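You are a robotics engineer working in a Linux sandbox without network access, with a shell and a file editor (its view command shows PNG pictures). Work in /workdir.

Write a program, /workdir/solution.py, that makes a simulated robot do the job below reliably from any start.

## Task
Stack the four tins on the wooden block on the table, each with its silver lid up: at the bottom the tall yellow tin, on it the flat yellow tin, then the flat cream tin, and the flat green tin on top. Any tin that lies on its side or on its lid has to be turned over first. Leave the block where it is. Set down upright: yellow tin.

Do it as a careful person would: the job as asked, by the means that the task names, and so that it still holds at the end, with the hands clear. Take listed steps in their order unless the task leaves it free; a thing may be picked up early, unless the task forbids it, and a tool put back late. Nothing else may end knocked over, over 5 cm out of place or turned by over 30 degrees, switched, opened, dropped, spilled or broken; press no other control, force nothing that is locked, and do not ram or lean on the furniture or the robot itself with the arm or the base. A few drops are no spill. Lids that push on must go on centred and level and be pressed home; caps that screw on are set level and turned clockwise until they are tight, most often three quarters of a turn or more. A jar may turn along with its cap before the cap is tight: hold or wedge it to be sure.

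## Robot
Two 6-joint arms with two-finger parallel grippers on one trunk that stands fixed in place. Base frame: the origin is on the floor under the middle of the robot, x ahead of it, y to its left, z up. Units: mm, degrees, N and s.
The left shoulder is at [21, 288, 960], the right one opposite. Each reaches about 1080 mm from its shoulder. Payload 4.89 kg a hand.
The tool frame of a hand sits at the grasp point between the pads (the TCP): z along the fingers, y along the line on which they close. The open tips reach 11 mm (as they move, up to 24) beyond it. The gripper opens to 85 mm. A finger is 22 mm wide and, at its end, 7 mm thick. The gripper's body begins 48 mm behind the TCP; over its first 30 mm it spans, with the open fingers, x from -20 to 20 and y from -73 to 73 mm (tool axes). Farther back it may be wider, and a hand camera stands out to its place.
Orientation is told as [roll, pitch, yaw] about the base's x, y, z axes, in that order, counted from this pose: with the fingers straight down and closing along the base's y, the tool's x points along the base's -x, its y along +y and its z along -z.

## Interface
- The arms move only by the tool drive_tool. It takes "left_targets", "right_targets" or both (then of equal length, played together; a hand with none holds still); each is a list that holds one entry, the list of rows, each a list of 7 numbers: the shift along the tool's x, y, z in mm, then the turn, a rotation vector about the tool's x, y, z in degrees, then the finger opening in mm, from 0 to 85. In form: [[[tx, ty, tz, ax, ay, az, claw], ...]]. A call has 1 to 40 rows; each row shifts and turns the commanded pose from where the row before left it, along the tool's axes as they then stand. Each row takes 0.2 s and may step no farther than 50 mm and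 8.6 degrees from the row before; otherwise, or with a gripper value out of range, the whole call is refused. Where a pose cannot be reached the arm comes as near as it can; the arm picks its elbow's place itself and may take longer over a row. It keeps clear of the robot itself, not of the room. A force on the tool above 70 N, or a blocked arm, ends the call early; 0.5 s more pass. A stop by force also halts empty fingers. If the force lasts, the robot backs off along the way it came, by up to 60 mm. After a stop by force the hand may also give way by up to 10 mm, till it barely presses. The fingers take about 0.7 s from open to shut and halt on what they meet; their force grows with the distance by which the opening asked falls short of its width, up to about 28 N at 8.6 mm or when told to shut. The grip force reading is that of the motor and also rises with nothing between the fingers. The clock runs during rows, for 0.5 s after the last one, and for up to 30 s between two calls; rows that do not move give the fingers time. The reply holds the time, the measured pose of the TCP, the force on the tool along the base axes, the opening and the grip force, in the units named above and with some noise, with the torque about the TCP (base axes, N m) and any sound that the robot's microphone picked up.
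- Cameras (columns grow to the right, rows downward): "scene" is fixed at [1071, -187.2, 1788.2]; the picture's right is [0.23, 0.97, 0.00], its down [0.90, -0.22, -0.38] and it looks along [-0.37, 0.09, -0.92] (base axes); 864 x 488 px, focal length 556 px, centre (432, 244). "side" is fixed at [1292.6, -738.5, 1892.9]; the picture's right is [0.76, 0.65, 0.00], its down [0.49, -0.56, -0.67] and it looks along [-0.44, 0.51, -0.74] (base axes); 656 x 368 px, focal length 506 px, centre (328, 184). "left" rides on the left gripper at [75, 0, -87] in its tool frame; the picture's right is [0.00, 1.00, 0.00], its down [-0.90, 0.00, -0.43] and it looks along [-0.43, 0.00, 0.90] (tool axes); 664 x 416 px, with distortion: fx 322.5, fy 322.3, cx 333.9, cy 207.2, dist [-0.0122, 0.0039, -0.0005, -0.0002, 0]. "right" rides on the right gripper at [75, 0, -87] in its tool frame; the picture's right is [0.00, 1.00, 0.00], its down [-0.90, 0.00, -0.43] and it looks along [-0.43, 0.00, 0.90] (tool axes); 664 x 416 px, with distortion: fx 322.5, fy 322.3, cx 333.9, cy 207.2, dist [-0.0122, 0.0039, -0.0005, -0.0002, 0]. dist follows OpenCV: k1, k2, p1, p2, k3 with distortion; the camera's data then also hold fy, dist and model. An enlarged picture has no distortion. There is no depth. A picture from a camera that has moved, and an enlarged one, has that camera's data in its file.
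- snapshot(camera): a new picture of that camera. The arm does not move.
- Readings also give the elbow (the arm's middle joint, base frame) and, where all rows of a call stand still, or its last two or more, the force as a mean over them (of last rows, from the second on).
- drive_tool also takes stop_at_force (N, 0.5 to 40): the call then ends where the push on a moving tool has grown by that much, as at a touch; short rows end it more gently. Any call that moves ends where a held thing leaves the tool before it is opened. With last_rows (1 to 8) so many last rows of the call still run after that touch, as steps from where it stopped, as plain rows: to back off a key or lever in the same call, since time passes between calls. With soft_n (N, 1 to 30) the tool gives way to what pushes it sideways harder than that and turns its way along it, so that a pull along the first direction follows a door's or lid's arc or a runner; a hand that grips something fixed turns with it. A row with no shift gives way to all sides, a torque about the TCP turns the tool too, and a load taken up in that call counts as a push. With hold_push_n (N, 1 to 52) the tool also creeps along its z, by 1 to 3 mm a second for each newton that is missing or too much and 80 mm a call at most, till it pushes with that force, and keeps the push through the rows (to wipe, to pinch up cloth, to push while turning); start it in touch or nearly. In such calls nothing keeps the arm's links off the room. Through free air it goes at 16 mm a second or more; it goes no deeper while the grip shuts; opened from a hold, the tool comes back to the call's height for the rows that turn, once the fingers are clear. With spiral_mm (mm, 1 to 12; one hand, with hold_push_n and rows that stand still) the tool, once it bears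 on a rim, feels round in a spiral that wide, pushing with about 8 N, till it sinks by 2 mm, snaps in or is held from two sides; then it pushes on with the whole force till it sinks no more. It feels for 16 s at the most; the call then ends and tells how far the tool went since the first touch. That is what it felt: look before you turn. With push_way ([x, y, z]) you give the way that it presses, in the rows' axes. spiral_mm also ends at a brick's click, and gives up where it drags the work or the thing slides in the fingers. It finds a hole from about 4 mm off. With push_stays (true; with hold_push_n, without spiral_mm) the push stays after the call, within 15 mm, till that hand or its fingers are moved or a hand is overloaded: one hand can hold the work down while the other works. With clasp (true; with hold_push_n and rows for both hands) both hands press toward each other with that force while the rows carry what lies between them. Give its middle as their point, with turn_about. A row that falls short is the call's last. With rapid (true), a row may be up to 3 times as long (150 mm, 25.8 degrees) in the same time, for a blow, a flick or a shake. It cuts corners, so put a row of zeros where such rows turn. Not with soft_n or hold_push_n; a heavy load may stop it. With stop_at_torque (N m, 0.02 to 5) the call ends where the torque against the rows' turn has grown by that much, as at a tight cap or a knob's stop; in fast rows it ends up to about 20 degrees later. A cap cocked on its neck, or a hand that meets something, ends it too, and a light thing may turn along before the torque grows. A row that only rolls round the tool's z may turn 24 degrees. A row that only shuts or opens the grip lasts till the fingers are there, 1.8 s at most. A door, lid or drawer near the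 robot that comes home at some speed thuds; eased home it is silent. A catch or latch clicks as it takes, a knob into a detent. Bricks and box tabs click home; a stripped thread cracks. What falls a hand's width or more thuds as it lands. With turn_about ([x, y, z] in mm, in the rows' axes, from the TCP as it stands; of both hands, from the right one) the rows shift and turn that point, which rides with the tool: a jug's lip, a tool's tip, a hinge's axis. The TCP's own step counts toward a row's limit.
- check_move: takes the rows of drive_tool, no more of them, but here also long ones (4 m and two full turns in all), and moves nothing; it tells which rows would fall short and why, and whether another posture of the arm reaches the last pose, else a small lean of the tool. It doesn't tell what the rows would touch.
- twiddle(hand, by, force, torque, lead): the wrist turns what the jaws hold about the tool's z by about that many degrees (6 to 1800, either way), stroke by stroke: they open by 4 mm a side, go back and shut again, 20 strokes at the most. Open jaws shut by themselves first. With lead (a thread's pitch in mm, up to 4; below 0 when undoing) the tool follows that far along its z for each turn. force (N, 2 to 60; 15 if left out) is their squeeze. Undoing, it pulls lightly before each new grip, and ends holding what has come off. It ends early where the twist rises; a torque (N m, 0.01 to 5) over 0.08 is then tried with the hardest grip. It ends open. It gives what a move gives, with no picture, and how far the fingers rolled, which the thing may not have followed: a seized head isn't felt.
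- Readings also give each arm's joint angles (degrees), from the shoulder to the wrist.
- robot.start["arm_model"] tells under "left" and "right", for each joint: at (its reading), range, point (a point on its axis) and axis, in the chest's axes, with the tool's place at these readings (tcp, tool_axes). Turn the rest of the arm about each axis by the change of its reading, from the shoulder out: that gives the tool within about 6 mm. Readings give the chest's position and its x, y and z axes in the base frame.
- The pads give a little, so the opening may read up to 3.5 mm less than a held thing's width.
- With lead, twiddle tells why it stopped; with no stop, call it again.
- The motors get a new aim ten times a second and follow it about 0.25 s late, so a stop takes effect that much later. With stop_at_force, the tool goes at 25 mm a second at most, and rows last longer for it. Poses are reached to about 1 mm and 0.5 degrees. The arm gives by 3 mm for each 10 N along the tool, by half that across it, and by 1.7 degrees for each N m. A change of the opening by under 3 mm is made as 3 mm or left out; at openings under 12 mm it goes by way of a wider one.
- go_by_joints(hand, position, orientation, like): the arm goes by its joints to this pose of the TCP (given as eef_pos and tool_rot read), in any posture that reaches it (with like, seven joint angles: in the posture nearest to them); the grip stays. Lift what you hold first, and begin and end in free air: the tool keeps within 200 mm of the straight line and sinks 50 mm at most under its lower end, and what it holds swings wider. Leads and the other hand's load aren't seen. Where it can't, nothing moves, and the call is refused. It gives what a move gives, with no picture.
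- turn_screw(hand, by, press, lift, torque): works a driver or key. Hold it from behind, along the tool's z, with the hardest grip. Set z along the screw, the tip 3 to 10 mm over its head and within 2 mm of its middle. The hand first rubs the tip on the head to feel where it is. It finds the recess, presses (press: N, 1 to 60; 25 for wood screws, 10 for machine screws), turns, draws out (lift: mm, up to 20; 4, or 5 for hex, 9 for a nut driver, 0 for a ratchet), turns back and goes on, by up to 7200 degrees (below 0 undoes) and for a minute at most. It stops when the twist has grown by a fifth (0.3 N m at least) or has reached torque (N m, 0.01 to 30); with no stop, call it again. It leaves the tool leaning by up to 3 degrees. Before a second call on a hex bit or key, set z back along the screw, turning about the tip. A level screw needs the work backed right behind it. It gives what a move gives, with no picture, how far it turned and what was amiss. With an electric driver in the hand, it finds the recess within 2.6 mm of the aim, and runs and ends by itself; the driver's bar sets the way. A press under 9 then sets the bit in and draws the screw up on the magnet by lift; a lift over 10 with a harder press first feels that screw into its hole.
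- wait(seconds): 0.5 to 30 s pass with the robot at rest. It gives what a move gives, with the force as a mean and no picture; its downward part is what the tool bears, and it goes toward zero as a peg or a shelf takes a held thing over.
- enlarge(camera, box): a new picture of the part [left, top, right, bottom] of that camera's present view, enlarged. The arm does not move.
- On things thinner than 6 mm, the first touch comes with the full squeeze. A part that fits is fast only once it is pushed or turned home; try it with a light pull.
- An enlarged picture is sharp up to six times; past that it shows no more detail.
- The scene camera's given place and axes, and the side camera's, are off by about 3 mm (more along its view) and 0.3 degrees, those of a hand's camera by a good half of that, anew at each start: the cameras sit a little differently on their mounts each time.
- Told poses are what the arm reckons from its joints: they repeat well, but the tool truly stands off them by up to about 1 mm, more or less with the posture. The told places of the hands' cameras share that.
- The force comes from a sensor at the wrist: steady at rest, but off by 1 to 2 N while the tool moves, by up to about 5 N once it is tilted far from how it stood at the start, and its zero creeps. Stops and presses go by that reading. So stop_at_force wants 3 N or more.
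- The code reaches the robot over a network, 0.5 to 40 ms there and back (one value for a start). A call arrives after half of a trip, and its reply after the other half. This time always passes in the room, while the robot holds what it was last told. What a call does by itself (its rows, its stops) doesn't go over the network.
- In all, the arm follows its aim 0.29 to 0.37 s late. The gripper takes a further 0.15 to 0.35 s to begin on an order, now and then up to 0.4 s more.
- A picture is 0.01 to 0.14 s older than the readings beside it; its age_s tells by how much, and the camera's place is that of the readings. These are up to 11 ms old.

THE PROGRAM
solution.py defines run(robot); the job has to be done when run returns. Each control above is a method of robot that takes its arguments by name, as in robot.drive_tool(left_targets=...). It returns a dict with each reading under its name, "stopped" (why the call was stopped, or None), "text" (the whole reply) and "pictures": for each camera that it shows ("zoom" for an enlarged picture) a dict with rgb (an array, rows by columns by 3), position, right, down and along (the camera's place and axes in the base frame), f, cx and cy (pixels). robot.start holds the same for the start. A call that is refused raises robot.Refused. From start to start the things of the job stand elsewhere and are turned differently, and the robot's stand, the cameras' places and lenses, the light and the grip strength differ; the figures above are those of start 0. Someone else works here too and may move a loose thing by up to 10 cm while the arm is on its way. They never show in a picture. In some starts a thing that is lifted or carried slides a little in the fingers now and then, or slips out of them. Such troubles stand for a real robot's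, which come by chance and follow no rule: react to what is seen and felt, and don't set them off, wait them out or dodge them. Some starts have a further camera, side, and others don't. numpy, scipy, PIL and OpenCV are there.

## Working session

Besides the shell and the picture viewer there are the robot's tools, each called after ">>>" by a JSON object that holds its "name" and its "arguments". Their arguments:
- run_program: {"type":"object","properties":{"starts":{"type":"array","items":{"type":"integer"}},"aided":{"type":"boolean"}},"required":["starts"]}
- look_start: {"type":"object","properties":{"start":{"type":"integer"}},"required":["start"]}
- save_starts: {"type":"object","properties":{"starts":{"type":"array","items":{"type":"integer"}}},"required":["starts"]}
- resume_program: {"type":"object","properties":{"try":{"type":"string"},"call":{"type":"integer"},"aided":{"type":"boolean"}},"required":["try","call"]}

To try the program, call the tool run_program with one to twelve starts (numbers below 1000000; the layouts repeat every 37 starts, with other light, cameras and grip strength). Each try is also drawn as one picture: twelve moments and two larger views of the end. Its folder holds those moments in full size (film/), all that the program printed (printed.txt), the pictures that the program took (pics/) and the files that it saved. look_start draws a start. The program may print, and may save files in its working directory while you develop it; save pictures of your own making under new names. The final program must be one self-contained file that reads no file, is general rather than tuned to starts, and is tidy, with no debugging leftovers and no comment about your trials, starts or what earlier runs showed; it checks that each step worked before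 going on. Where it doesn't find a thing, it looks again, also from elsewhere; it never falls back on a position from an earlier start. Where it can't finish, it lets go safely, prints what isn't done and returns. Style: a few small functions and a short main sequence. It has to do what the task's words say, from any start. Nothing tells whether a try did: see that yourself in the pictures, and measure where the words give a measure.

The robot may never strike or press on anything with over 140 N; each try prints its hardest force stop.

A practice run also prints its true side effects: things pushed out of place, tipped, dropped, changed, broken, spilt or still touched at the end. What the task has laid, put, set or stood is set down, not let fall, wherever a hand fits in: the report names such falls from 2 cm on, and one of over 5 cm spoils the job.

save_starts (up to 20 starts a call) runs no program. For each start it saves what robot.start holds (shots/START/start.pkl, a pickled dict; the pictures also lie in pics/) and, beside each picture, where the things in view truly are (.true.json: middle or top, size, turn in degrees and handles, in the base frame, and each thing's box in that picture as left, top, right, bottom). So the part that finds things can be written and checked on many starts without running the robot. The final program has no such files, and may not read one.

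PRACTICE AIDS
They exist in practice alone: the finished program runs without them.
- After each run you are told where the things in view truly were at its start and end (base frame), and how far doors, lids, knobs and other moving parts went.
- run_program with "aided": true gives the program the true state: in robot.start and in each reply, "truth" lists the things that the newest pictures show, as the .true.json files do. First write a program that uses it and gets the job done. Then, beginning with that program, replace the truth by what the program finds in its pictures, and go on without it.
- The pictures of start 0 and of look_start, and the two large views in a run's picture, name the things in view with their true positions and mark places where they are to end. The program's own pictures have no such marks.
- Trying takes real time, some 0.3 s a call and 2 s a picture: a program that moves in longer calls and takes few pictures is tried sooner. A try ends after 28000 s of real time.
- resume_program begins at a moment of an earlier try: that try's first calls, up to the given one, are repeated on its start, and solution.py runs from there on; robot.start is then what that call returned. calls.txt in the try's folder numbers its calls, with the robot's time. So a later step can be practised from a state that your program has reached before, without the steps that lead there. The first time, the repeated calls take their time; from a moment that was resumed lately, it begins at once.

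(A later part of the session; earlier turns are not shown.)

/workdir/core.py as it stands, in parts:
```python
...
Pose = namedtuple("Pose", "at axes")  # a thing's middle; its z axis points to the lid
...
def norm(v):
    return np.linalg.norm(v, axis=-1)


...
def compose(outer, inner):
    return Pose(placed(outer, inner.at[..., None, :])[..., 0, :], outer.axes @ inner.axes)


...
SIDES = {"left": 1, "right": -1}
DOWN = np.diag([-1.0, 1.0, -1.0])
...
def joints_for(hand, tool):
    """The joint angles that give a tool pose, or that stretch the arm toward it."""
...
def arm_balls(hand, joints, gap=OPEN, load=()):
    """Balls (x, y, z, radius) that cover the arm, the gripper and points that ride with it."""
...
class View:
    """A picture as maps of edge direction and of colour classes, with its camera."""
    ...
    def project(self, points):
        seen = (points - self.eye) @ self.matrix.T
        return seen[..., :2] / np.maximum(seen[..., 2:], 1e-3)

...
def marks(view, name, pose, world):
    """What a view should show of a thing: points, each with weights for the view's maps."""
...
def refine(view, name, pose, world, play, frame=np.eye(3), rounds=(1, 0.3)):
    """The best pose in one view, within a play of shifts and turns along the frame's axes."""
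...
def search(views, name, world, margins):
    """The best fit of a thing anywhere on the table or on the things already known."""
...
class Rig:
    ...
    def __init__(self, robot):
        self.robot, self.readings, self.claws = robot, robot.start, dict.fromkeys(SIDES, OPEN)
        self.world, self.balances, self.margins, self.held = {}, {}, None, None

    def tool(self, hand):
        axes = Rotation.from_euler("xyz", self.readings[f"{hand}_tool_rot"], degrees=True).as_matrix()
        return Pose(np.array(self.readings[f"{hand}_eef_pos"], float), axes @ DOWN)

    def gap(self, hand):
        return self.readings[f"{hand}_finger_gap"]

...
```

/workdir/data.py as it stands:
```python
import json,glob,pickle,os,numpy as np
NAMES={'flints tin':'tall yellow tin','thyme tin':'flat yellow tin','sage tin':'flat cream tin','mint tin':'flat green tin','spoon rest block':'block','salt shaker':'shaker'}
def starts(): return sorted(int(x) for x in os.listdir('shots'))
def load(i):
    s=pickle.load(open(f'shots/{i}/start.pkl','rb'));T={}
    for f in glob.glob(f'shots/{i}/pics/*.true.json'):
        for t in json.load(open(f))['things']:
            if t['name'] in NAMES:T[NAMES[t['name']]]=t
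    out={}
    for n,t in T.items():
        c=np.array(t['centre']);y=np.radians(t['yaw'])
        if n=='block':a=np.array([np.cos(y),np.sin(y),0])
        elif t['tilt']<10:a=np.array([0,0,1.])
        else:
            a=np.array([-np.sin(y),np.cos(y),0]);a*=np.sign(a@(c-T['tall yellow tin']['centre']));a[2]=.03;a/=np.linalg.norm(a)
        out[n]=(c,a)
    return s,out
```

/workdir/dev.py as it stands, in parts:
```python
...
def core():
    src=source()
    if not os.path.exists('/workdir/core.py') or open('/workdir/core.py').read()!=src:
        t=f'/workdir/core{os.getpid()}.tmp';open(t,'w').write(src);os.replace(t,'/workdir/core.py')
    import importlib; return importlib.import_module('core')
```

```bash
cd /workdir; cat > brief.py <<'E'
import sys,re
for f in sys.argv[1:]:
    print('==',f)
    for l in open(f'runs/{f}/printed.txt'):
        if re.match(r'\s+(c\d+ |block)',l) or 'force on the tool changed' in l and 'set' not in l or ' survey moved=[]' in l or 'look_closely True' in l or re.search(r'(set_down|recover) $',l): continue
        l=re.sub(r' cpu \d+','',l.rstrip()).replace('check_hold','hold').replace('in tool ','').replace('; the commanded pose is now the measured one','').replace('flat ','').replace(' tin','')
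        print(l[:170])
E
python3 brief.py 008_start2 008_start3
```

```text
== 008_start2
[2-6 t=6.8] survey moved=['block', 'tall yellow', 'yellow', 'cream', 'green', 'shaker'] blo:0.68/5179 blo*:0.68/5187 yel:0.60/3807 yel*:0.60/3807 yel:0.67/2536 yel*:0.67/
[11-12 t=31.9] hold yel:0.33/771 [15.5  0.  30.3] e=-30.1 gap 72.2 tyel err[ 1.2 -0.1 -3.2] tilt 0/0
[13-14 t=35.5] hold yel:0.56/771 [15.1 -0.  30.1] e=-29.9 gap 72.2 tyel err[ 0.4 -0.5 -3.1] tilt 0/0
[6-14 t=35.5] pick_up tall yellow left e=-30 gap 72.2 F [1.2, 0.8, -2.1] q [ -2.  44.  67. 127.  64. -58.]
[15-16 t=40.3] hold yel:0.60/771 [14.6 -0.  30.5] e=-29.7 gap 72.2 tyel err[ 2.1  0.9 -3.2] tilt 0/0
[14-20 t=40.3] carry block -> [939.1 -17.1 850. ] [0. 0. 1.] q [ 19.  64.  37. 131.  92.   4.]
[23-24 t=48.0] hold yel:0.59/772 [14.7 -0.  30.7] e=-29.8 gap 72.2 tyel err[ 2.1  0.2 -3.4] tilt 0/0
[36-37 t=72.5] hold yel:0.58/490 [4.1 0.  3.7] e=-29.6 gap 65.9 fyel err[-0.5  0.2  1.3] tilt 1/0
[38-39 t=74.3] hold yel:0.60/493 [3.6 0.  4.4] e=-30.0 gap 65.9 fyel err[0.2 0.3 0.5] tilt 0/0
[31-39 t=74.3] pick_up yellow right e=-30 gap 65.9 F [1.0, 0.2, -2.6] q [  2.  56.  67. 154.  91.   2.]
[40-41 t=79.5] hold yel:0.64/495 [5.3 0.  4.2] e=-29.3 gap 65.5 fyel err[-0.5 -0.5  1.1] tilt 1/1
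[39-45 t=79.5] carry tall yellow -> [937.1 -17.2 925. ] [0. 0. 1.] q [ 17.  59.  40. 129.  91.   1.]
[48-49 t=86.3] hold yel:0.58/494 [6.1 0.  4.1] e=-29.4 gap 65.5 fyel err[-0.6  0.   0.4] tilt 0/1
[61-62 t=111.1] hold cre:0.52/522 [-1.9  0.   3.9] e=-86.9 gap 65.1 fcre err[ 0.1  1.9 -4. ] tilt 87/88
[63-64 t=112.9] hold cre:0.56/527 [-2.6 -0.   4.1] e=-87.3 gap 65.1 fcre err[ 0.2  1.2 -4.4] tilt 88/88
[56-64 t=112.9] pick_up cream left e=-87 gap 65.1 F [-0.8, 0.9, -1.1] q [ 10.  64.  39. 103.  90. -53.]
[65-66 t=119.3] hold cre:0.41/527 [-3.  -0.   3.1] e=-86.9 gap 65.1 fcre err[ 2.7  0.4 -1.5] tilt 0/2
[64-70 t=119.3] carry yellow -> [942.2 -16.4 975. ] [0. 0. 1.] q [ 20.  67.  55. 210.  95.   0.]
[73-74 t=126.2] hold cre:0.39/538 [-18.4  -0.   11.4] e=-78.6 gap 65.1 fcre err[10.8 -1.5 13.4] tilt 8/2
[75-76 t=128.0] hold cre:0.38/526 [-3.  -0.   2.3] e=-85.8 gap 65.1 fcre err[ 1.5  1.3 -1.9] tilt 1/2
[79-80 t=134.2] hold cre:0.38/518 [-12.5  -0.    6. ] e=-79.0 gap 65.1 fcre err[ 6.4 -0.4  8. ] tilt 7/2
[81-82 t=135.9] hold cre:0.39/522 [-3.4 -0.   2.6] e=-85.1 gap 65.1 fcre err[ 2.3  0.8 -1.3] tilt 1/2
[85-86 t=141.8] hold cre:0.42/516 [-11.1  -0.    5. ] e=-79.1 gap 65.1 fcre err[5.1 0.2 6.7] tilt 6/3
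[87-88 t=143.5] hold cre:0.39/527 [-2.9 -0.   3.6] e=-86.7 gap 65.1 fcre err[ 2.7  0.2 -1.4] tilt 2/3
[91-92 t=149.7] hold cre:0.40/537 [-19.5  -0.   12.1] e=-78.3 gap 65.1 fcre err[11.4 -1.6 14. ] tilt 9/1
[93-94 t=151.4] hold cre:0.36/522 [-3.5 -0.   1.9] e=-85.1 gap 65.1 fcre err[ 0.9  0.5 -0.5] tilt 2/1
Trying again: the cream does not come to rest where it should.
    call 95 t=157.3 stopped in row 22 (left hand): the held thing left the tool {} [743.3, 177.5, 835.1] [0.3, -0.5, 0.3] 54.8
Setting the down right here: the cream has slipped out of the fingers.
[99-103 t=169.3] survey moved=['cream'] blo:0.66/3839 yel:0.60/2666 yel:0.67/2446 gre:0.67/2591 sha:0.42/1859 cre:0.66/2403 cre*:0.66/2403
[108-109 t=187.5] hold cre:0.46/363 [-1.3  0.   6.9] e=-156.9 gap 65.5 fcre err[ 6.3  2.8 -0. ] tilt 22/180
[110-111 t=189.3] hold cre:0.44/351 [-1.4  0.   6.5] e=-156.9 gap 65.5 fcre err[6.2 2.  0.1] tilt 22/180
[103-111 t=189.3] pick_up cream left e=-157 gap 65.5 F [1.7, -0.6, -2.9] q [  17.   62.   65.  167.  112. -156.]
Trying again: there is nowhere to set down the cream.
Setting the down right here: there is nowhere to set down the cream.
Trying again: the fingers missed the cream.
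[138-139 t=250.3] hold cre:0.34/551 [-5.3  0.  11.2] e=162.0 gap 69.9 fcre err[-5.9 -6.2 -3.5] tilt 13/180
[140-141 t=252.2] hold cre:0.50/560 [ 5.1 -0.  14.8] e=168.0 gap 64.4 fcre err[-0.1  0.6 -2.9] tilt 11/171
[133-141 t=252.2] pick_up cream left e=168 gap 64.4 F [0.8, 0.8, -1.6] q [   7.   67.   33.  102.   75. -130.]
Trying again: there is nowhere to set down the cream.
Setting the down right here: there is nowhere to set down the cream.
[155-156 t=286.5] hold cre:0.50/363 [-10.7   0.    8.6] e=-128.3 gap 64.4 fcre err[ 1.8 -0.8 -5.5] tilt 4/180
[157-158 t=288.3] hold cre:0.49/362 [-10.9   0.    9. ] e=-127.6 gap 64.4 fcre err[ 1.6 -0.8 -5.9] tilt 4/179
[150-158 t=288.3] pick_up cream left e=-128 gap 64.4 F [1.9, 1.5, -2.8] q [  3.  62.  73. 181.  56. 150.]
[159-160 t=297.6] hold cre:0.39/358 [-9.6  0.   7.8] e=-124.2 gap 64.4 fcre err[ 1.9 -0.9 -3.4] tilt 87/87
[158-164 t=297.6] carry yellow -> [ 760. -240.  793.] [ 0.7 -0.7  0. ] q [ 33.  62.  60. 159.  83.  -9.]
[167-168 t=305.6] hold cre:0.49/358 [-9.2  0.   8. ] e=-124.2 gap 64.0 fcre err[ 2.7 -0.7 -4.1] tilt 90/90
[180-181 t=331.6] hold cre:0.40/444 [5.3 0.  5.1] e=-41.9 gap 65.5 fcre err[ 0.1 -0.1  0.3] tilt 87/88
[182-183 t=333.4] hold cre:0.36/440 [5.1 0.  5. ] e=-41.8 gap 65.5 fcre err[ 0.1 -0.9  0.3] tilt 87/88
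[175-183 t=333.4] pick_up cream right e=-42 gap 65.5 F [0.1, -1.2, -0.9] q [-5. 59. 50. 71. 63. 29.]
[184-185 t=339.8] hold cre:0.23/415 [5.3 0.  4.7] e=-42.5 gap 65.5 fcre err[-0.8  0.2  0.8] tilt 1/1
[183-189 t=339.8] carry yellow -> [937.  -16.1 975. ] [0. 0. 1.] q [ 17.  54.  48. 144.  92.   2.]
[192-193 t=346.8] hold cre:0.17/443 [5.3 0.  4.7] e=-42.5 gap 65.5 fcre err[-1.2 -0.8  0.6] tilt 0/0
[205-206 t=371.1] hold gre:0.55/303 [-3.5  0.   7.1] e=57.5 gap 65.1 fgre err[ 0.9 -0.8 -3.6] tilt 87/88
[207-208 t=372.9] hold gre:0.50/253 [-2.4  0.   5.8] e=55.7 gap 65.1 fgre err[ 0.3  0.5 -3.6] tilt 85/88
[200-208 t=372.9] pick_up green left e=56 gap 65.1 F [0.3, 0.2, -1.9] q [ -7.  49.  77. 137.  62. -66.]
    call 209 t=376.5 stopped in row 9 (left hand): the held thing left the tool {} [898.0, 184.2, 933.6] [1.4, -0.5, -0.8] 54.8
Trying again: the green has slipped out of the fingers.
Not done.
real 827 robot 376.5 calls 209
== 008_start3
[2-6 t=7.1] survey moved=['block', 'tall yellow', 'yellow', 'cream', 'green', 'shaker'] blo:0.73/5127 blo*:0.73/5127 yel:0.57/3917 yel*:0.57/3917 yel:0.61/2422 yel*:0.61/
[11-12 t=33.4] hold yel:0.22/742 [18.4 -0.  24.6] e=-29.7 gap 71.2 tyel err[-0.2 -0.6  0.3] tilt 0/0
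    call 13 t=36.1 stopped in row 11 (right hand): the held thing left the tool {} [801.0, 194.3, 922.5] [-0.3, -0.4, -0.2] 60.8
Trying again: the tall yellow has slipped out of the fingers.
[17-21 t=49.4] survey moved=['tall yellow', 'cream'] blo:0.73/5127 yel:0.62/2422 cre:0.39/2582 gre:0.58/2404 sha:0.41/3046 yel:0.65/3682 yel*:0.65/3682 cre*:0.49/2192
[26-27 t=69.0] hold yel:0.26/747 [16.6  0.  25.7] e=-29.4 gap 71.5 tyel err[0.5 1.  0.1] tilt 0/0
[28-29 t=72.6] hold yel:0.56/746 [17.2 -0.  25.4] e=-29.5 gap 71.5 tyel err[0.3 0.5 0.5] tilt 0/0
[21-29 t=72.6] pick_up tall yellow right e=-29 gap 71.5 F [-0.5, 0.1, -1.7] q [ 32.  60.  42. 131.  91.   1.]
[30-31 t=77.8] hold yel:0.58/746 [16.9 -0.  25.2] e=-29.8 gap 71.5 tyel err[0.7 0.5 0.7] tilt 0/1
[29-35 t=77.8] carry block -> [940.8 -32.2 850. ] [0. 0. 1.] q [ 16.  61.  43. 134.  91.   1.]
[38-39 t=85.1] hold yel:0.57/747 [17.1  0.  25.4] e=-29.7 gap 71.5 tyel err[0.5 0.4 0.1] tilt 0/0
[51-52 t=110.2] hold yel:0.63/497 [3.9 0.  5.4] e=-30.1 gap 65.5 fyel err[ 0.8 -0.1  0. ] tilt 0/0
[53-54 t=112.0] hold yel:0.61/496 [3.4 0.  5.2] e=-30.0 gap 65.5 fyel err[ 1.  -0.2 -0.1] tilt 0/0
[46-54 t=112.0] pick_up yellow right e=-30 gap 65.5 F [0.4, 1.0, -2.2] q [  1.  54.  73. 157.  91.   1.]
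    call 55 t=115.2 stopped in row 8 (right hand): the held thing left the tool {} [899.5, -169.2, 907.1] [0.2, -0.7, -0.4] 54.3
Trying again: the yellow has slipped out of the fingers.
[59-63 t=127.5] survey moved=['yellow'] blo:0.69/3879 gre:0.65/2404 sha:0.43/2838 yel:0.66/3858 cre:0.51/2579 yel:0.59/2384 yel*:0.59/2384
[68-69 t=143.7] hold yel:0.63/497 [2.5 0.  5.7] e=-29.9 gap 65.3 fyel err[ 0.6 -0.1 -0.2] tilt 0/0
[70-71 t=145.5] hold yel:0.60/492 [2.6 0.  4.6] e=-29.3 gap 65.3 fyel err[ 0.3 -0.3  0.9] tilt 1/0
[63-71 t=145.5] pick_up yellow right e=-29 gap 65.3 F [0.1, -0.1, -2.2] q [  6.  54.  72. 156.  93.   5.]
[72-73 t=150.4] hold yel:0.63/497 [ 2.6 -0.   5.3] e=-30.0 gap 65.3 fyel err[ 1.4 -0.3  0.5] tilt 0/0
[71-77 t=150.4] carry tall yellow -> [940.4 -31.  925. ] [0. 0. 1.] q [ 16.  58.  42. 130.  90.   1.]
[80-81 t=157.7] hold yel:0.60/495 [ 2.7 -0.   5.3] e=-29.9 gap 65.3 fyel err[ 0.5 -0.2  0. ] tilt 0/0
[93-94 t=182.4] hold cre:0.60/513 [-0.6 -0.  -0.1] e=-87.5 gap 64.7 fcre err[-2.4 -0.4  0.9] tilt 88/88
[95-96 t=185.1] hold cre:0.50/512 [-1.  -0.   0.6] e=-88.9 gap 63.2 fcre err[-3.1 -1.1  2.3] tilt 89/90
[88-96 t=185.1] pick_up cream left e=-89 gap 63.2 F [-0.3, -0.3, -1.7] q [  5.  56.  53. 109.  90.  23.]
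[97-98 t=191.4] hold cre:0.27/532 [-1.7 -0.   3.6] e=-94.1 gap 63.2 fcre err[-2.  -0.4 -1.9] tilt 5/3
[96-102 t=191.4] carry yellow -> [938.  -28.4 975. ] [0. 0. 1.] q [ 25.  75.  39. 203. 116.   0.]
[105-106 t=198.3] hold cre:0.24/474 [-33.6  -0.   22.1] e=-120.0 gap 63.2 fcre err[14.8 -0.2 30.7] tilt 26/3
[107-108 t=200.2] hold cre:0.16/359 [-33.6  -0.   22.1] e=-120.0 gap 63.2 fcre err[14.8 -0.  31. ] tilt 26/3
    call 109 t=202.0 stopped in row 6 (left hand): the arm was blocked {'left hand out of reach, approached as far as the arm can': 'row 5 (row 5: joint 3 at its end (1 i
Trying again: the left hand fell short.
[110-111 t=208.0] hold cre:0.28/350 [-9.9  0.  17.9] e=-132.8 gap 63.2 fcre err[ 9.  -0.3 -4.6] tilt 77/60
[111-115 t=208.0] survey moved=['green'] blo:0.70/3026 gre:0.10/1196 sha:0.41/1840 yel:0.58/1987 yel:0.64/1888 gre*:0.59/1459
[116-117 t=214.5] hold cre:0.12/543 [-9.9  0.  17.9] e=-132.8 gap 63.2 fcre err[10.1 -0.3 -2.2] tilt 90/47
[109-121 t=214.5] carry None -> [940. 290. 793.] [1. 0. 0.] q [ -0.  54.  81. 177.  90.  -1.]
[124-125 t=220.6] hold cre:0.14/538 [-9.9  0.  17.9] e=-132.8 gap 63.2 fcre err[10.4 -0.4 -1.9] tilt 90/47
Trying again: 85.3 is not a number from 0 to 85.
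Trying again: 85.3 is not a number from 0 to 85.
Trying again: 85.3 is not a number from 0 to 85.
Trying again: 85.3 is not a number from 0 to 85.
Not done.
real 546 robot 226.4 calls 127
```

```bash
cd /workdir && python3 brief.py 008_start4 | grep -v "hold gre" | head -70; python3 brief.py 008_start5 | grep -v survey | head -40
```

```text
== 008_start4
[2-6 t=7.0] survey moved=['block', 'tall yellow', 'yellow', 'cream', 'green', 'shaker'] blo:0.68/5116 blo*:0.68/5116 yel:0.61/3860 yel*:0.61/3860 yel:0.63/2592 yel*:0.63/
[11-12 t=33.2] hold yel:0.34/771 [ 6.9  0.  31.5] e=-27.7 gap 71.5 tyel err[ 0.9 -4.8 -0.1] tilt 2/0
[13-14 t=36.8] hold yel:0.60/769 [ 8.3  0.  30.7] e=-28.3 gap 71.5 tyel err[ 1.2 -3.4  0.3] tilt 2/0
[6-14 t=36.8] pick_up tall yellow left e=-28 gap 71.5 F [-0.4, -0.4, -2.7] q [  6.  55.  47. 113.  62. -66.]
[15-16 t=41.7] hold yel:0.56/780 [ 6.9  0.  31.6] e=-27.9 gap 71.5 tyel err[ 4.8 -2.6  0.2] tilt 0/2
[14-20 t=41.7] carry block -> [ 847.7 -128.5  850. ] [0. 0. 1.] q [ 26.  59.  46. 134.  88.  -4.]
[23-24 t=48.6] hold yel:0.57/774 [ 6.7  0.  32. ] e=-27.9 gap 71.5 tyel err[ 5.7 -2.3 -0.4] tilt 0/2
[36-37 t=72.9] hold yel:0.54/532 [-1.6  0.  10.8] e=2.4 gap 65.2 fyel err[ 1.6 -0.2 -4.3] tilt 2/0
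[38-39 t=74.8] hold yel:0.51/533 [-3.6  0.  12.4] e=3.9 gap 65.2 fyel err[ 3.2 -0.3 -5.9] tilt 4/0
[31-39 t=74.8] pick_up yellow right e=4 gap 65.2 F [-0.9, -0.7, -2.3] q [ -3.  35.  93. 128.  90.  -3.]
[40-41 t=80.5] hold yel:0.38/532 [-1.4 -0.  11.5] e=2.7 gap 65.2 fyel err[-0.1 -0.1 -5. ] tilt 1/4
[39-45 t=80.5] carry tall yellow -> [ 844.  -123.5  925. ] [0. 0. 1.] q [10. 53. 39. 91. 86. 86.]
[48-49 t=88.4] hold yel:0.40/534 [ 3.1 -0.   7. ] e=-2.4 gap 65.2 fyel err[-0.2  4.2  0.2] tilt 5/2
[61-62 t=116.2] hold cre:0.55/430 [5.9 0.  2. ] e=-41.6 gap 65.9 fcre err[0.8 0.3 3. ] tilt 87/88
[63-64 t=118.0] hold cre:0.51/442 [6.4 0.  2.4] e=-42.1 gap 65.9 fcre err[0.6 0.4 2.9] tilt 87/88
[56-64 t=118.0] pick_up cream left e=-42 gap 65.9 F [0.0, 0.0, -2.4] q [ -2.  60.  59. 121.  45.  94.]
[65-66 t=125.5] hold cre:0.36/415 [ 2.5  0.  12.5] e=-43.4 gap 65.9 fcre err[ 5.3 -3.4 -4.5] tilt 1/1
[64-70 t=125.5] carry yellow -> [ 838.7 -124.1  975. ] [0. 0. 1.] q [ 26.  51.  55. 148.  87.  -3.]
[73-74 t=133.4] hold cre:0.37/416 [ 2.7  0.  13.4] e=-44.0 gap 65.9 fcre err[ 6.7 -3.3 -5.1] tilt 1/1
[81-89 t=160.7] pick_up green left e=-97 gap 64.8 F [0.0, -0.9, -1.0] q [ 19.  66.  39. 119.  95. -71.]
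[103-107 t=175.7] survey moved=['cream'] blo:0.66/2246 yel:0.72/1810 yel:0.50/977 cre:0.57/1578 sha:0.42/3088 gre:0.51/1611 cre*:0.49/1578
[89-113 t=182.8] carry cream -> [ 828.2 -121.9 1025. ] [0. 0. 1.] q [ 26.  56.  70. 212.  86.  -0.]
    call 125 t=198.4 stopped in row 8 (left hand): the arm was blocked (forearm on something outside) {} [829.0, -122.4, 1035.5] [4.0, -0.4, -1.4] 64.8
    call 126 t=200.3 stopped in row 7 (left hand): the arm was blocked (forearm on something outside) {} [827.5, -121.8, 1039.1] [3.7, -0.5, -1.3] 64.8
    call 131 t=205.5 stopped in row 4 (left hand): the arm was blocked (forearm on something outside) {} [827.6, -121.5, 1037.7] [3.6, -0.2, -0.6] 64.8
Trying again: the green does not come to rest where it should.
[134-146 t=217.9] carry None -> [860. 240. 793.] [1. 0. 0.] q [  4.  47.  87. 166.  92.   3.]
Setting the down right here: the green does not come to rest where it should.
[179-187 t=285.4] pick_up green left e=-80 gap 65.2 F [-0.5, -0.6, -1.5] q [  3.  54.  59. 114.  89.   3.]
[187-193 t=292.4] carry cream -> [ 826.1 -120.5 1025. ] [0. 0. 1.] q [ 26.  54.  68. 202.  86.  -1.]
Trying again: the green does not come to rest where it should.
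Setting the down right here: there is nowhere to set down the green.
[225-229 t=342.1] survey moved=['green'] blo:0.65/3637 yel:0.71/2956 yel:0.52/1620 gre:0.27/2104 sha:0.41/3154 cre:0.66/2506 gre*:0.73/2166
[234-235 t=359.0] hold cre:0.46/540 [-0.2 -0.  10.8] e=-13.2 gap 65.2 fcre err[ 3.2 -0.4 -4.2] tilt 2/0
[236-237 t=361.0] hold cre:0.48/537 [2. 0. 9.] e=-13.9 gap 65.2 fcre err[ 1.1  0.3 -3.4] tilt 1/0
[229-237 t=361.0] pick_up cream right e=-14 gap 65.2 F [-1.0, -1.3, -3.3] q [ 14.  42.  56. 111.  98.  28.]
[238-239 t=364.8] hold cre:0.46/536 [3.1 0.  6.7] e=-13.5 gap 65.2 fcre err[-0.7  0.1 -1.1] tilt 0/2
[237-243 t=364.8] carry yellow -> [ 843.2 -121.9  975. ] [0. 0. 1.] q [ 11.  41.  57. 112.  89.  -4.]
[246-247 t=372.1] hold cre:0.53/514 [5.6 0.  4.3] e=-16.6 gap 65.2 fcre err[-3.7 -0.8  0.2] tilt 3/1
[254-262 t=398.4] pick_up green left e=-122 gap 65.7 F [-0.9, 0.2, -2.7] q [-6. 60. 48. 70. 64. 30.]
[262-268 t=406.2] carry cream -> [ 720. -310.  793.] [ 0.7 -0.7  0. ] q [ 39.  69.  43. 144.  87.  -5.]
Trying again: the green does not come to rest where it should.
[288-294 t=435.7] carry None -> [860. 240. 793.] [1. 0. 0.] q [  4.  48.  80. 151.  91.   3.]
Setting the down right here: the green does not come to rest where it should.
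[319-323 t=472.0] survey moved=['green'] blo:0.65/3676 yel:0.71/3003 yel:0.57/1696 sha:0.41/3155 cre:0.68/2523 gre:0.39/2577 gre*:0.72/2532
[323-331 t=490.1] pick_up green left e=-73 gap 65.2 F [-0.5, 0.2, -1.8] q [ 3. 61. 41. 87. 89.  3.]
[331-337 t=496.9] carry cream -> [ 839.1 -120.9 1025. ] [0. 0. 1.] q [ 26.  52.  67. 193.  86.  -2.]
Trying again: the green does not come to rest where it should.
[358-364 t=528.6] carry None -> [760. 240. 793.] [0.7 0.7 0. ] q [-3. 53. 59. 83. 67. 36.]
Trying again: 85.3 is not a number from 0 to 85.
Not done.
real 1227 robot 548.2 calls 376
== 008_start5
[11-12 t=34.0] hold yel:0.23/768 [12.8  0.  31. ] e=-28.1 gap 71.7 tyel err[ 5.8  3.8 -1.4] tilt 2/0
[13-14 t=37.6] hold yel:0.46/750 [17.2 -0.  26.1] e=-30.0 gap 71.7 tyel err[0.5 0.4 0.4] tilt 0/0
[6-14 t=37.6] pick_up tall yellow right e=-30 gap 71.7 F [1.0, -0.1, -1.4] q [ 31.  58.  45. 133.  90.   1.]
[15-16 t=43.1] hold yel:0.47/753 [17.7  0.  26.3] e=-30.3 gap 71.7 tyel err[ 0.6  0.2 -0.2] tilt 0/0
[14-20 t=43.1] carry block -> [937.  -85.9 850. ] [0. 0. 1.] q [ 12.  56.  53. 139.  89.  -2.]
[23-24 t=50.5] hold yel:0.48/751 [18.   0.  25.8] e=-30.5 gap 71.7 tyel err[-0.2  0.6  0.6] tilt 0/0
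[36-37 t=75.2] hold yel:0.47/528 [-0.4  0.   7.9] e=-13.1 gap 66.0 fyel err[ 2.2  1.1 -1.6] tilt 2/0
[38-39 t=78.3] hold yel:0.46/528 [-0.2  0.   7.3] e=-13.3 gap 66.0 fyel err[ 2.2  0.9 -0.9] tilt 2/0
[31-39 t=78.3] pick_up yellow right e=-13 gap 66.0 F [-0.2, -0.2, -1.7] q [  3.  52.  60. 127.  87. -11.]
[40-41 t=82.8] hold yel:0.47/529 [-0.5  0.   7.8] e=-12.8 gap 66.0 fyel err[ 2.2  1.5 -1.6] tilt 1/2
[39-45 t=82.8] carry tall yellow -> [938.6 -88.2 925. ] [0. 0. 1.] q [12. 64. 22. 99. 89. -2.]
[48-49 t=90.6] hold yel:0.49/512 [3. 0. 4.] e=-14.2 gap 66.0 fyel err[-1.5  0.2  1.3] tilt 1/0
[61-62 t=116.4] hold cre:0.45/521 [-0.5  0.   3.8] e=-73.4 gap 65.3 fcre err[-0.7 -0.7 -3.2] tilt 89/88
[63-64 t=118.3] hold cre:0.45/523 [-0.5  0.   4.2] e=-73.5 gap 65.3 fcre err[-0.8 -0.9 -3.8] tilt 89/88
[56-64 t=118.3] pick_up cream left e=-73 gap 65.3 F [0.2, -0.2, -1.8] q [ 3. 62. 40. 88. 83. 27.]
[65-66 t=124.9] hold cre:0.40/501 [ 2.   0.  -1.2] e=-72.6 gap 65.3 fcre err[-1.8  0.4 -2.3] tilt 1/1
[64-70 t=124.9] carry yellow -> [933.  -87.2 975. ] [0. 0. 1.] q [ 20.  64.  52. 189.  81.  -3.]
[73-74 t=132.3] hold cre:0.40/483 [-6.6  0.   1. ] e=-60.4 gap 65.3 fcre err[ 2.5 -1.4  6.2] tilt 12/1
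[75-76 t=134.2] hold cre:0.40/497 [ 2.1  0.  -1. ] e=-72.7 gap 65.3 fcre err[-1.8  0.3 -1.6] tilt 0/1
[79-80 t=140.5] hold cre:0.40/479 [-6.9  0.   0.6] e=-60.0 gap 65.3 fcre err[ 2.2 -1.5  6.5] tilt 13/1
[81-82 t=142.4] hold cre:0.38/502 [ 1.8  0.  -0.8] e=-72.7 gap 65.3 fcre err[-0.7  0.4 -2.1] tilt 0/1
[85-86 t=148.8] hold cre:0.40/470 [-5.1  0.  -0.6] e=-60.4 gap 65.3 fcre err[ 0.8 -0.5  4.2] tilt 12/1
[87-88 t=150.6] hold cre:0.40/507 [ 2.   0.  -0.1] e=-72.7 gap 65.3 fcre err[-0.2  0.1 -2.2] tilt 0/1
[91-92 t=157.2] hold cre:0.34/496 [ 0.8  0.  -0.5] e=-71.2 gap 65.3 fcre err[-0.1 -0.1 -0.7] tilt 2/0
[104-105 t=182.9] hold gre:0.37/213 [-4.9  0.  -0.1] e=55.8 gap 65.3 fgre err[-1.8 -0.3  3.2] tilt 79/88
[106-107 t=184.7] hold gre:0.38/230 [-2.9  0.  -2.9] e=60.4 gap 65.3 fgre err[-4.6 -1.7  4.5] tilt 74/88
[99-107 t=184.7] pick_up green right e=60 gap 65.3 F [0.7, -0.4, -1.2] q [ 32.  57.  77. 179.  94.   3.]
[108-109 t=193.2] hold gre:0.66/348 [-4.3 -0.   2.3] e=51.1 gap 65.3 fgre err[-1.3 -1.   0.1] tilt 9/18
[113-113 t=193.2] look_closely False cre:0.30/45 fcre err[-0.1 -0.1  0. ] tilt 0/0
[107-113 t=193.2] carry cream -> [ 932.9  -87.1 1025. ] [0. 0. 1.] q [  4.  48.  64. 165.  55. 157.]
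[116-117 t=200.1] hold gre:0.65/358 [-4.3 -0.   4.6] e=44.5 gap 65.3 fgre err[ 0.7  1.2 -1.3] tilt 6/7
[118-119 t=202.0] hold gre:0.66/352 [-4.2 -0.   4.3] e=45.2 gap 65.3 fgre err[ 0.4  0.4 -0.9] tilt 6/7
[122-123 t=208.5] hold gre:0.64/348 [-4.6  0.   2.6] e=50.5 gap 65.3 fgre err[-0.7 -0.4  0.4] tilt 5/1
[124-125 t=210.3] hold gre:0.63/348 [-4.6  0.   2.4] e=50.1 gap 65.3 fgre err[-0.4 -0.5  0.2] tilt 5/1
[128-129 t=216.1] hold gre:0.65/357 [-4.   0.   4.5] e=44.6 gap 65.3 fgre err[ 0.5  1.  -0.5] tilt 6/5
[130-131 t=218.0] hold gre:0.65/353 [-4.1  0.   5.1] e=43.9 gap 65.3 fgre err[ 0.9  1.5 -0.6] tilt 6/5
[134-135 t=224.6] hold gre:0.63/356 [-4.5  0.   4.4] e=46.2 gap 65.3 fgre err[-0.3  0.3 -1.3] tilt 2/2
The fours are stacked on the block.
real 572 robot 238.3 calls 142
```

```bash
cd /workdir && cat > lg.py <<'E'
import pickle,sys,dev
C=dev.core()
from core import *
from data import NAMES
np.set_printoptions(precision=1,suppress=True,linewidth=200)
def entries(run): return pickle.load(open(f'runs/{run}/log.pkl','rb'))
def picture(e): return dict(e['pic'],rgb=cv2.imdecode(e['jpg'],1))
def tool_of(e,h):
    r=e['readings'];return Pose(np.array(r[h+'_eef_pos']),Rotation.from_euler('xyz',r[h+'_tool_rot'],degrees=True).as_matrix()@DOWN)
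def view_of(e,**k):
    balls=np.vstack([arm_balls(h,joints_for(h,tool_of(e,h)),e['readings'][h+'_finger_gap']) for h in SIDES])
    return View(picture(e),e['balance'],balls,**k)
def world_of(e): return {n:Pose(*p) for n,p in e['world'].items()}
def truth_of(e): return {NAMES[t['name']]:t for t in e['truth'] or [] if t['name'] in NAMES}
PAL=np.float32([[40,60,100],[200,200,200],[255,100,255],[0,100,255],[0,255,255],[0,220,0]])
def classes(v): return (v.maps[...,2:]@PAL).clip(0,255).astype('u1')
def edges(v): return np.dstack([norm(v.maps[...,:2])*255]*3).clip(0,255).astype('u1')
def overlay(im,v,name,pose,world,col=(255,0,255)):
    pts,w=marks(v,name,pose,world)
    for u,x in v.project(pts[norm(w[:,:2])>0]): cv2.circle(im,(int(u+.5),int(x+.5)),2,col,-1)
    return im
def bgr(e): return np.ascontiguousarray(picture(e)['rgb'][...,::-1])
E
cat > t8.py <<'E'
from lg import *
rows=[]
for run,n in [('008_start2',74),('008_start2',193),('008_start3',12),('008_start4',66),('008_start4',358),('008_start5',74)]:
    L=entries(run);i=[k for k,e in enumerate(L) if e['n']==n][0];e=L[i];v=view_of(e);h,name,p=e['held'];tool=tool_of(e,h)
    pose=compose(tool,Pose(*p));fit=refine(v,name,pose,{},(20,0,20,0,20,0),tool.axes,(1,.7,.3,.1))
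    im=overlay(bgr(e),v,name,fit.pose,{});print(run,n,truth_of(e)[name],e['balance'])
    rows.append(np.hstack([im,classes(v),edges(v)]))
cv2.imwrite('v/a.png',cv2.resize(np.vstack(rows),None,fx=.7,fy=.7,interpolation=cv2.INTER_AREA))
E
python3 t8.py | cut -c1-330
```

```text
008_start2 74 {'name': 'sage tin', 'centre': [940.0, -18.0, 976.0], 'size': [66.0, 66.0, 50.0], 'yaw': -51.0, 'tilt': 2, 'foot_top_z': [950.0, 1002.0]} [4.4 0.1 0.1]
008_start2 193 {'name': 'sage tin', 'centre': [938.0, -16.0, 975.0], 'size': [66.0, 66.0, 50.0], 'yaw': 164.0, 'tilt': 0, 'foot_top_z': [950.0, 1000.0]} [ 4.9 -0.1 -0. ]
008_start3 12 {'name': 'flints tin', 'centre': [798.0, 192.0, 810.0], 'size': [72.0, 72.0, 100.0], 'yaw': -70.0, 'tilt': 0, 'foot_top_z': [760.0, 860.0]} [ 4.9 -0.1 -0.1]
008_start4 66 {'name': 'sage tin', 'centre': [846.0, -121.0, 1005.0], 'size': [66.0, 66.0, 50.0], 'yaw': -135.0, 'tilt': 1, 'foot_top_z': [980.0, 1031.0]} [4.9 0.1 0.1]
008_start4 358 {'name': 'mint tin', 'centre': [836.0, -119.0, 1054.0], 'size': [66.0, 66.0, 50.0], 'yaw': 69.0, 'tilt': 15, 'foot_top_z': [1021.0, 1088.0]} [4.9 0.1 0.1]
008_start5 74 {'name': 'sage tin', 'centre': [935.0, -88.0, 975.0], 'size': [66.0, 66.0, 50.0], 'yaw': -129.0, 'tilt': 1, 'foot_top_z': [950.0, 1001.0]} [4.5 0.1 0. ]
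```

View /workdir/v/a.png

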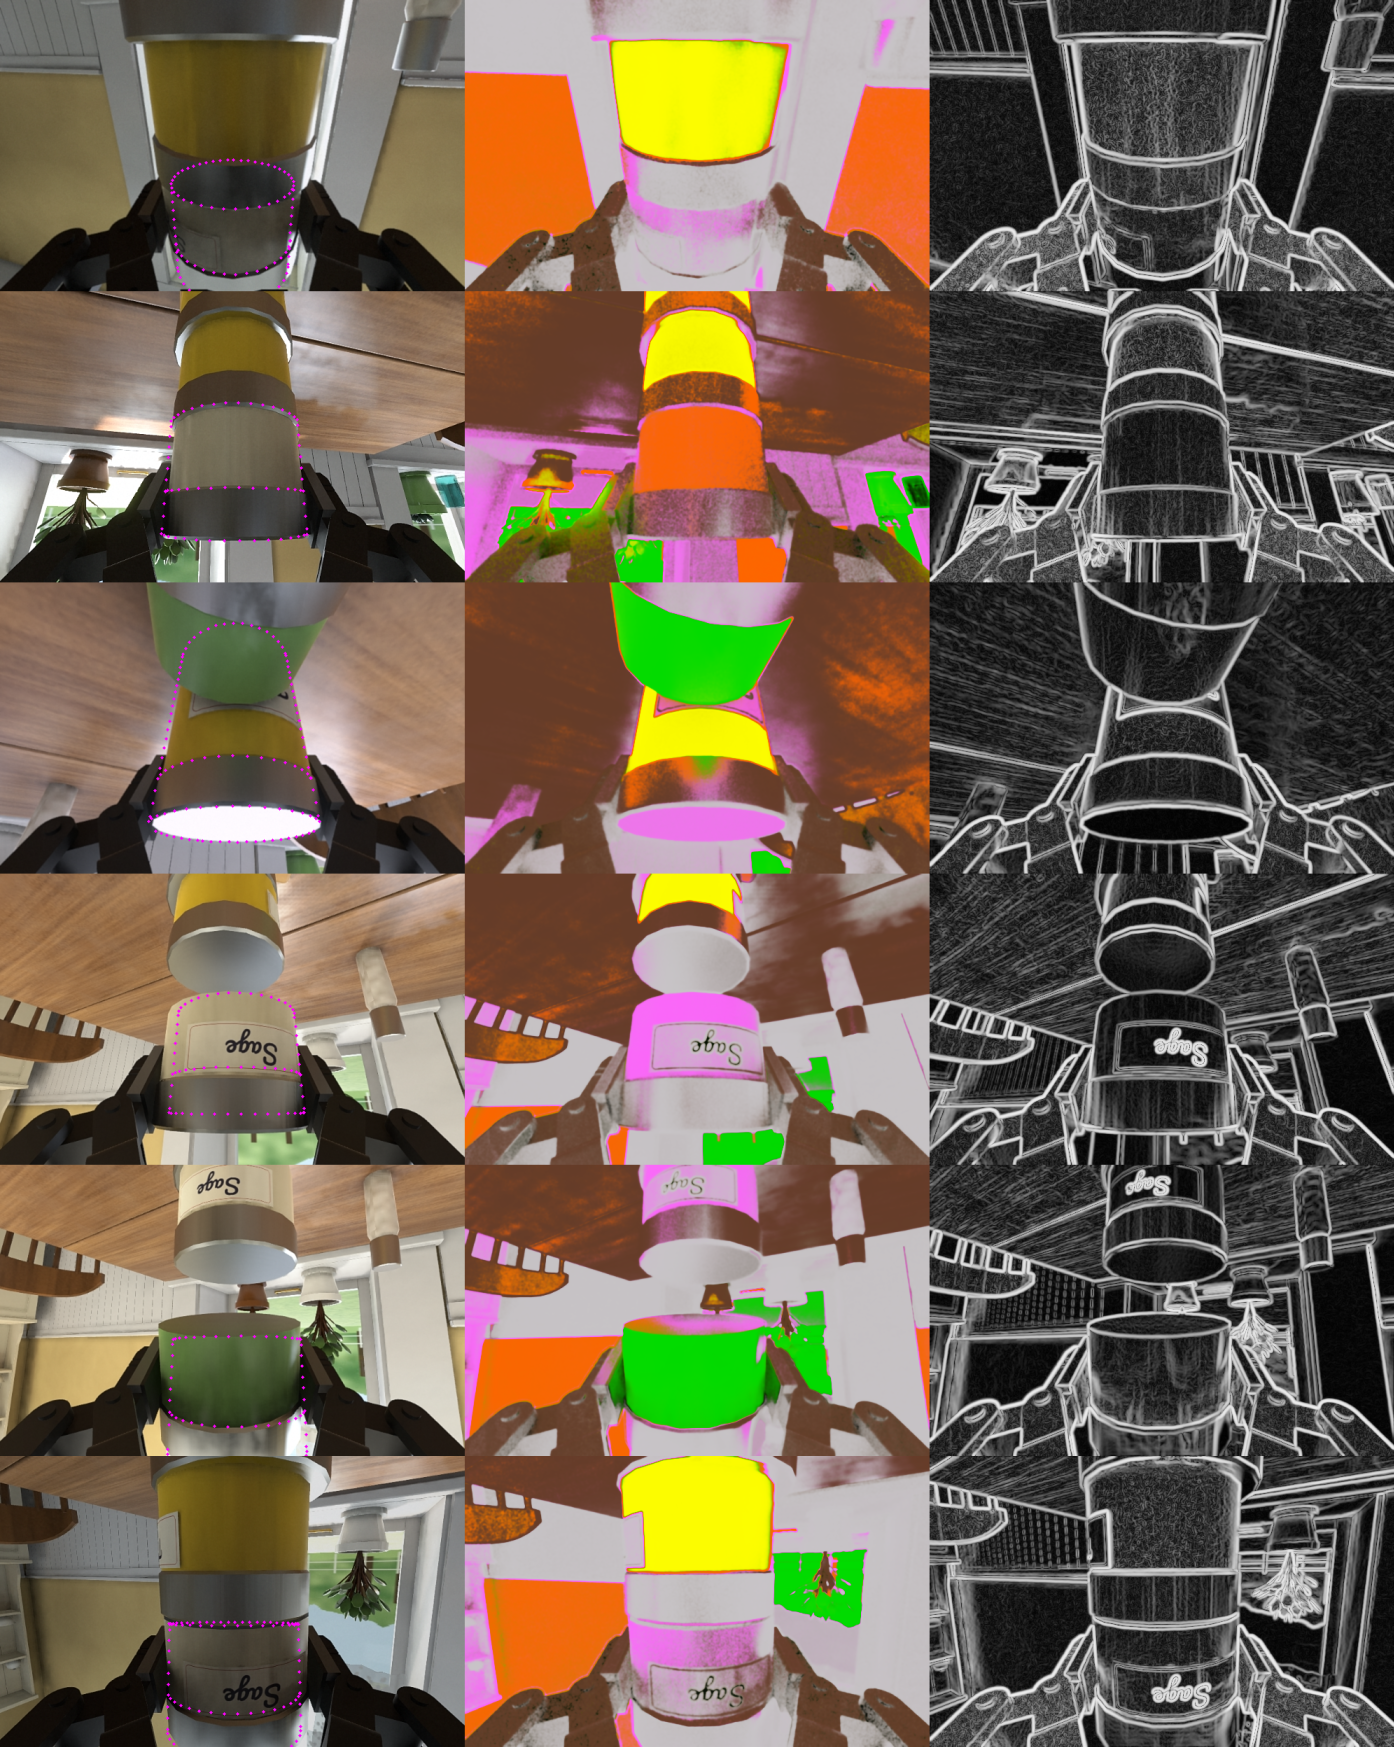

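```bash
cd /workdir && cat > t9.py <<'E'
from lg import *
rows=[]
for run,n,box in [('008_start4',66,(200,0,480,400)),('008_start5',74,(200,0,480,400)),('008_start2',16,(190,0,470,400))]:
    L=entries(run);e=[e for e in L if e['n']==n][0];im=bgr(e)[box[1]:box[3],box[0]:box[2]]
    rows.append(cv2.resize(np.uint8(255*(im/255)**.7),None,fx=2.3,fy=2.3,interpolation=cv2.INTER_CUBIC))
cv2.imwrite('v/a.png',np.hstack(rows))
E
python3 t9.py; ls runs/008_start4/film; grep -n "blocked" runs/008_start4/printed.txt | cut -c1-200; python3 - <<'E'
from lg import *
L=entries('008_start4')
ims=[bgr(e) for e in L if 110<=e['n']<=113]
print([(e['n'],e['cam']) for e in L if 110<=e['n']<=113])
H=max(i.shape[0] for i in ims)
ims=[cv2.copyMakeBorder(i,0,488-i.shape[0],0,864-i.shape[1],0) for i in ims]
cv2.imwrite('v/b.png',np.vstack([np.hstack(ims[:2]),np.hstack(ims[2:4])]))
E
```

```text
00_0s.png
01_42s.png
02_70s.png
03_100s.png
04_144s.png
05_176s.png
06_259s.png
07_342s.png
08_406s.png
09_436s.png
10_497s.png
11_548s.png
100:    call 125 t=198.4 stopped in row 8 (left hand): the arm was blocked (forearm on something outside); the commanded pose is now the measured one {} [829.0, -122.4, 1035.5] [4.0, -0.4, -1.4] 64.8
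102:    call 126 t=200.3 stopped in row 7 (left hand): the arm was blocked (forearm on something outside); the commanded pose is now the measured one {} [827.5, -121.8, 1039.1] [3.7, -0.5, -1.3] 64.8
108:    call 131 t=205.5 stopped in row 4 (left hand): the arm was blocked (forearm on something outside); the commanded pose is now the measured one {} [827.6, -121.5, 1037.7] [3.6, -0.2, -0.6] 64.8
[(110, 'scene'), (111, 'right'), (112, 'left'), (113, 'side')]
```

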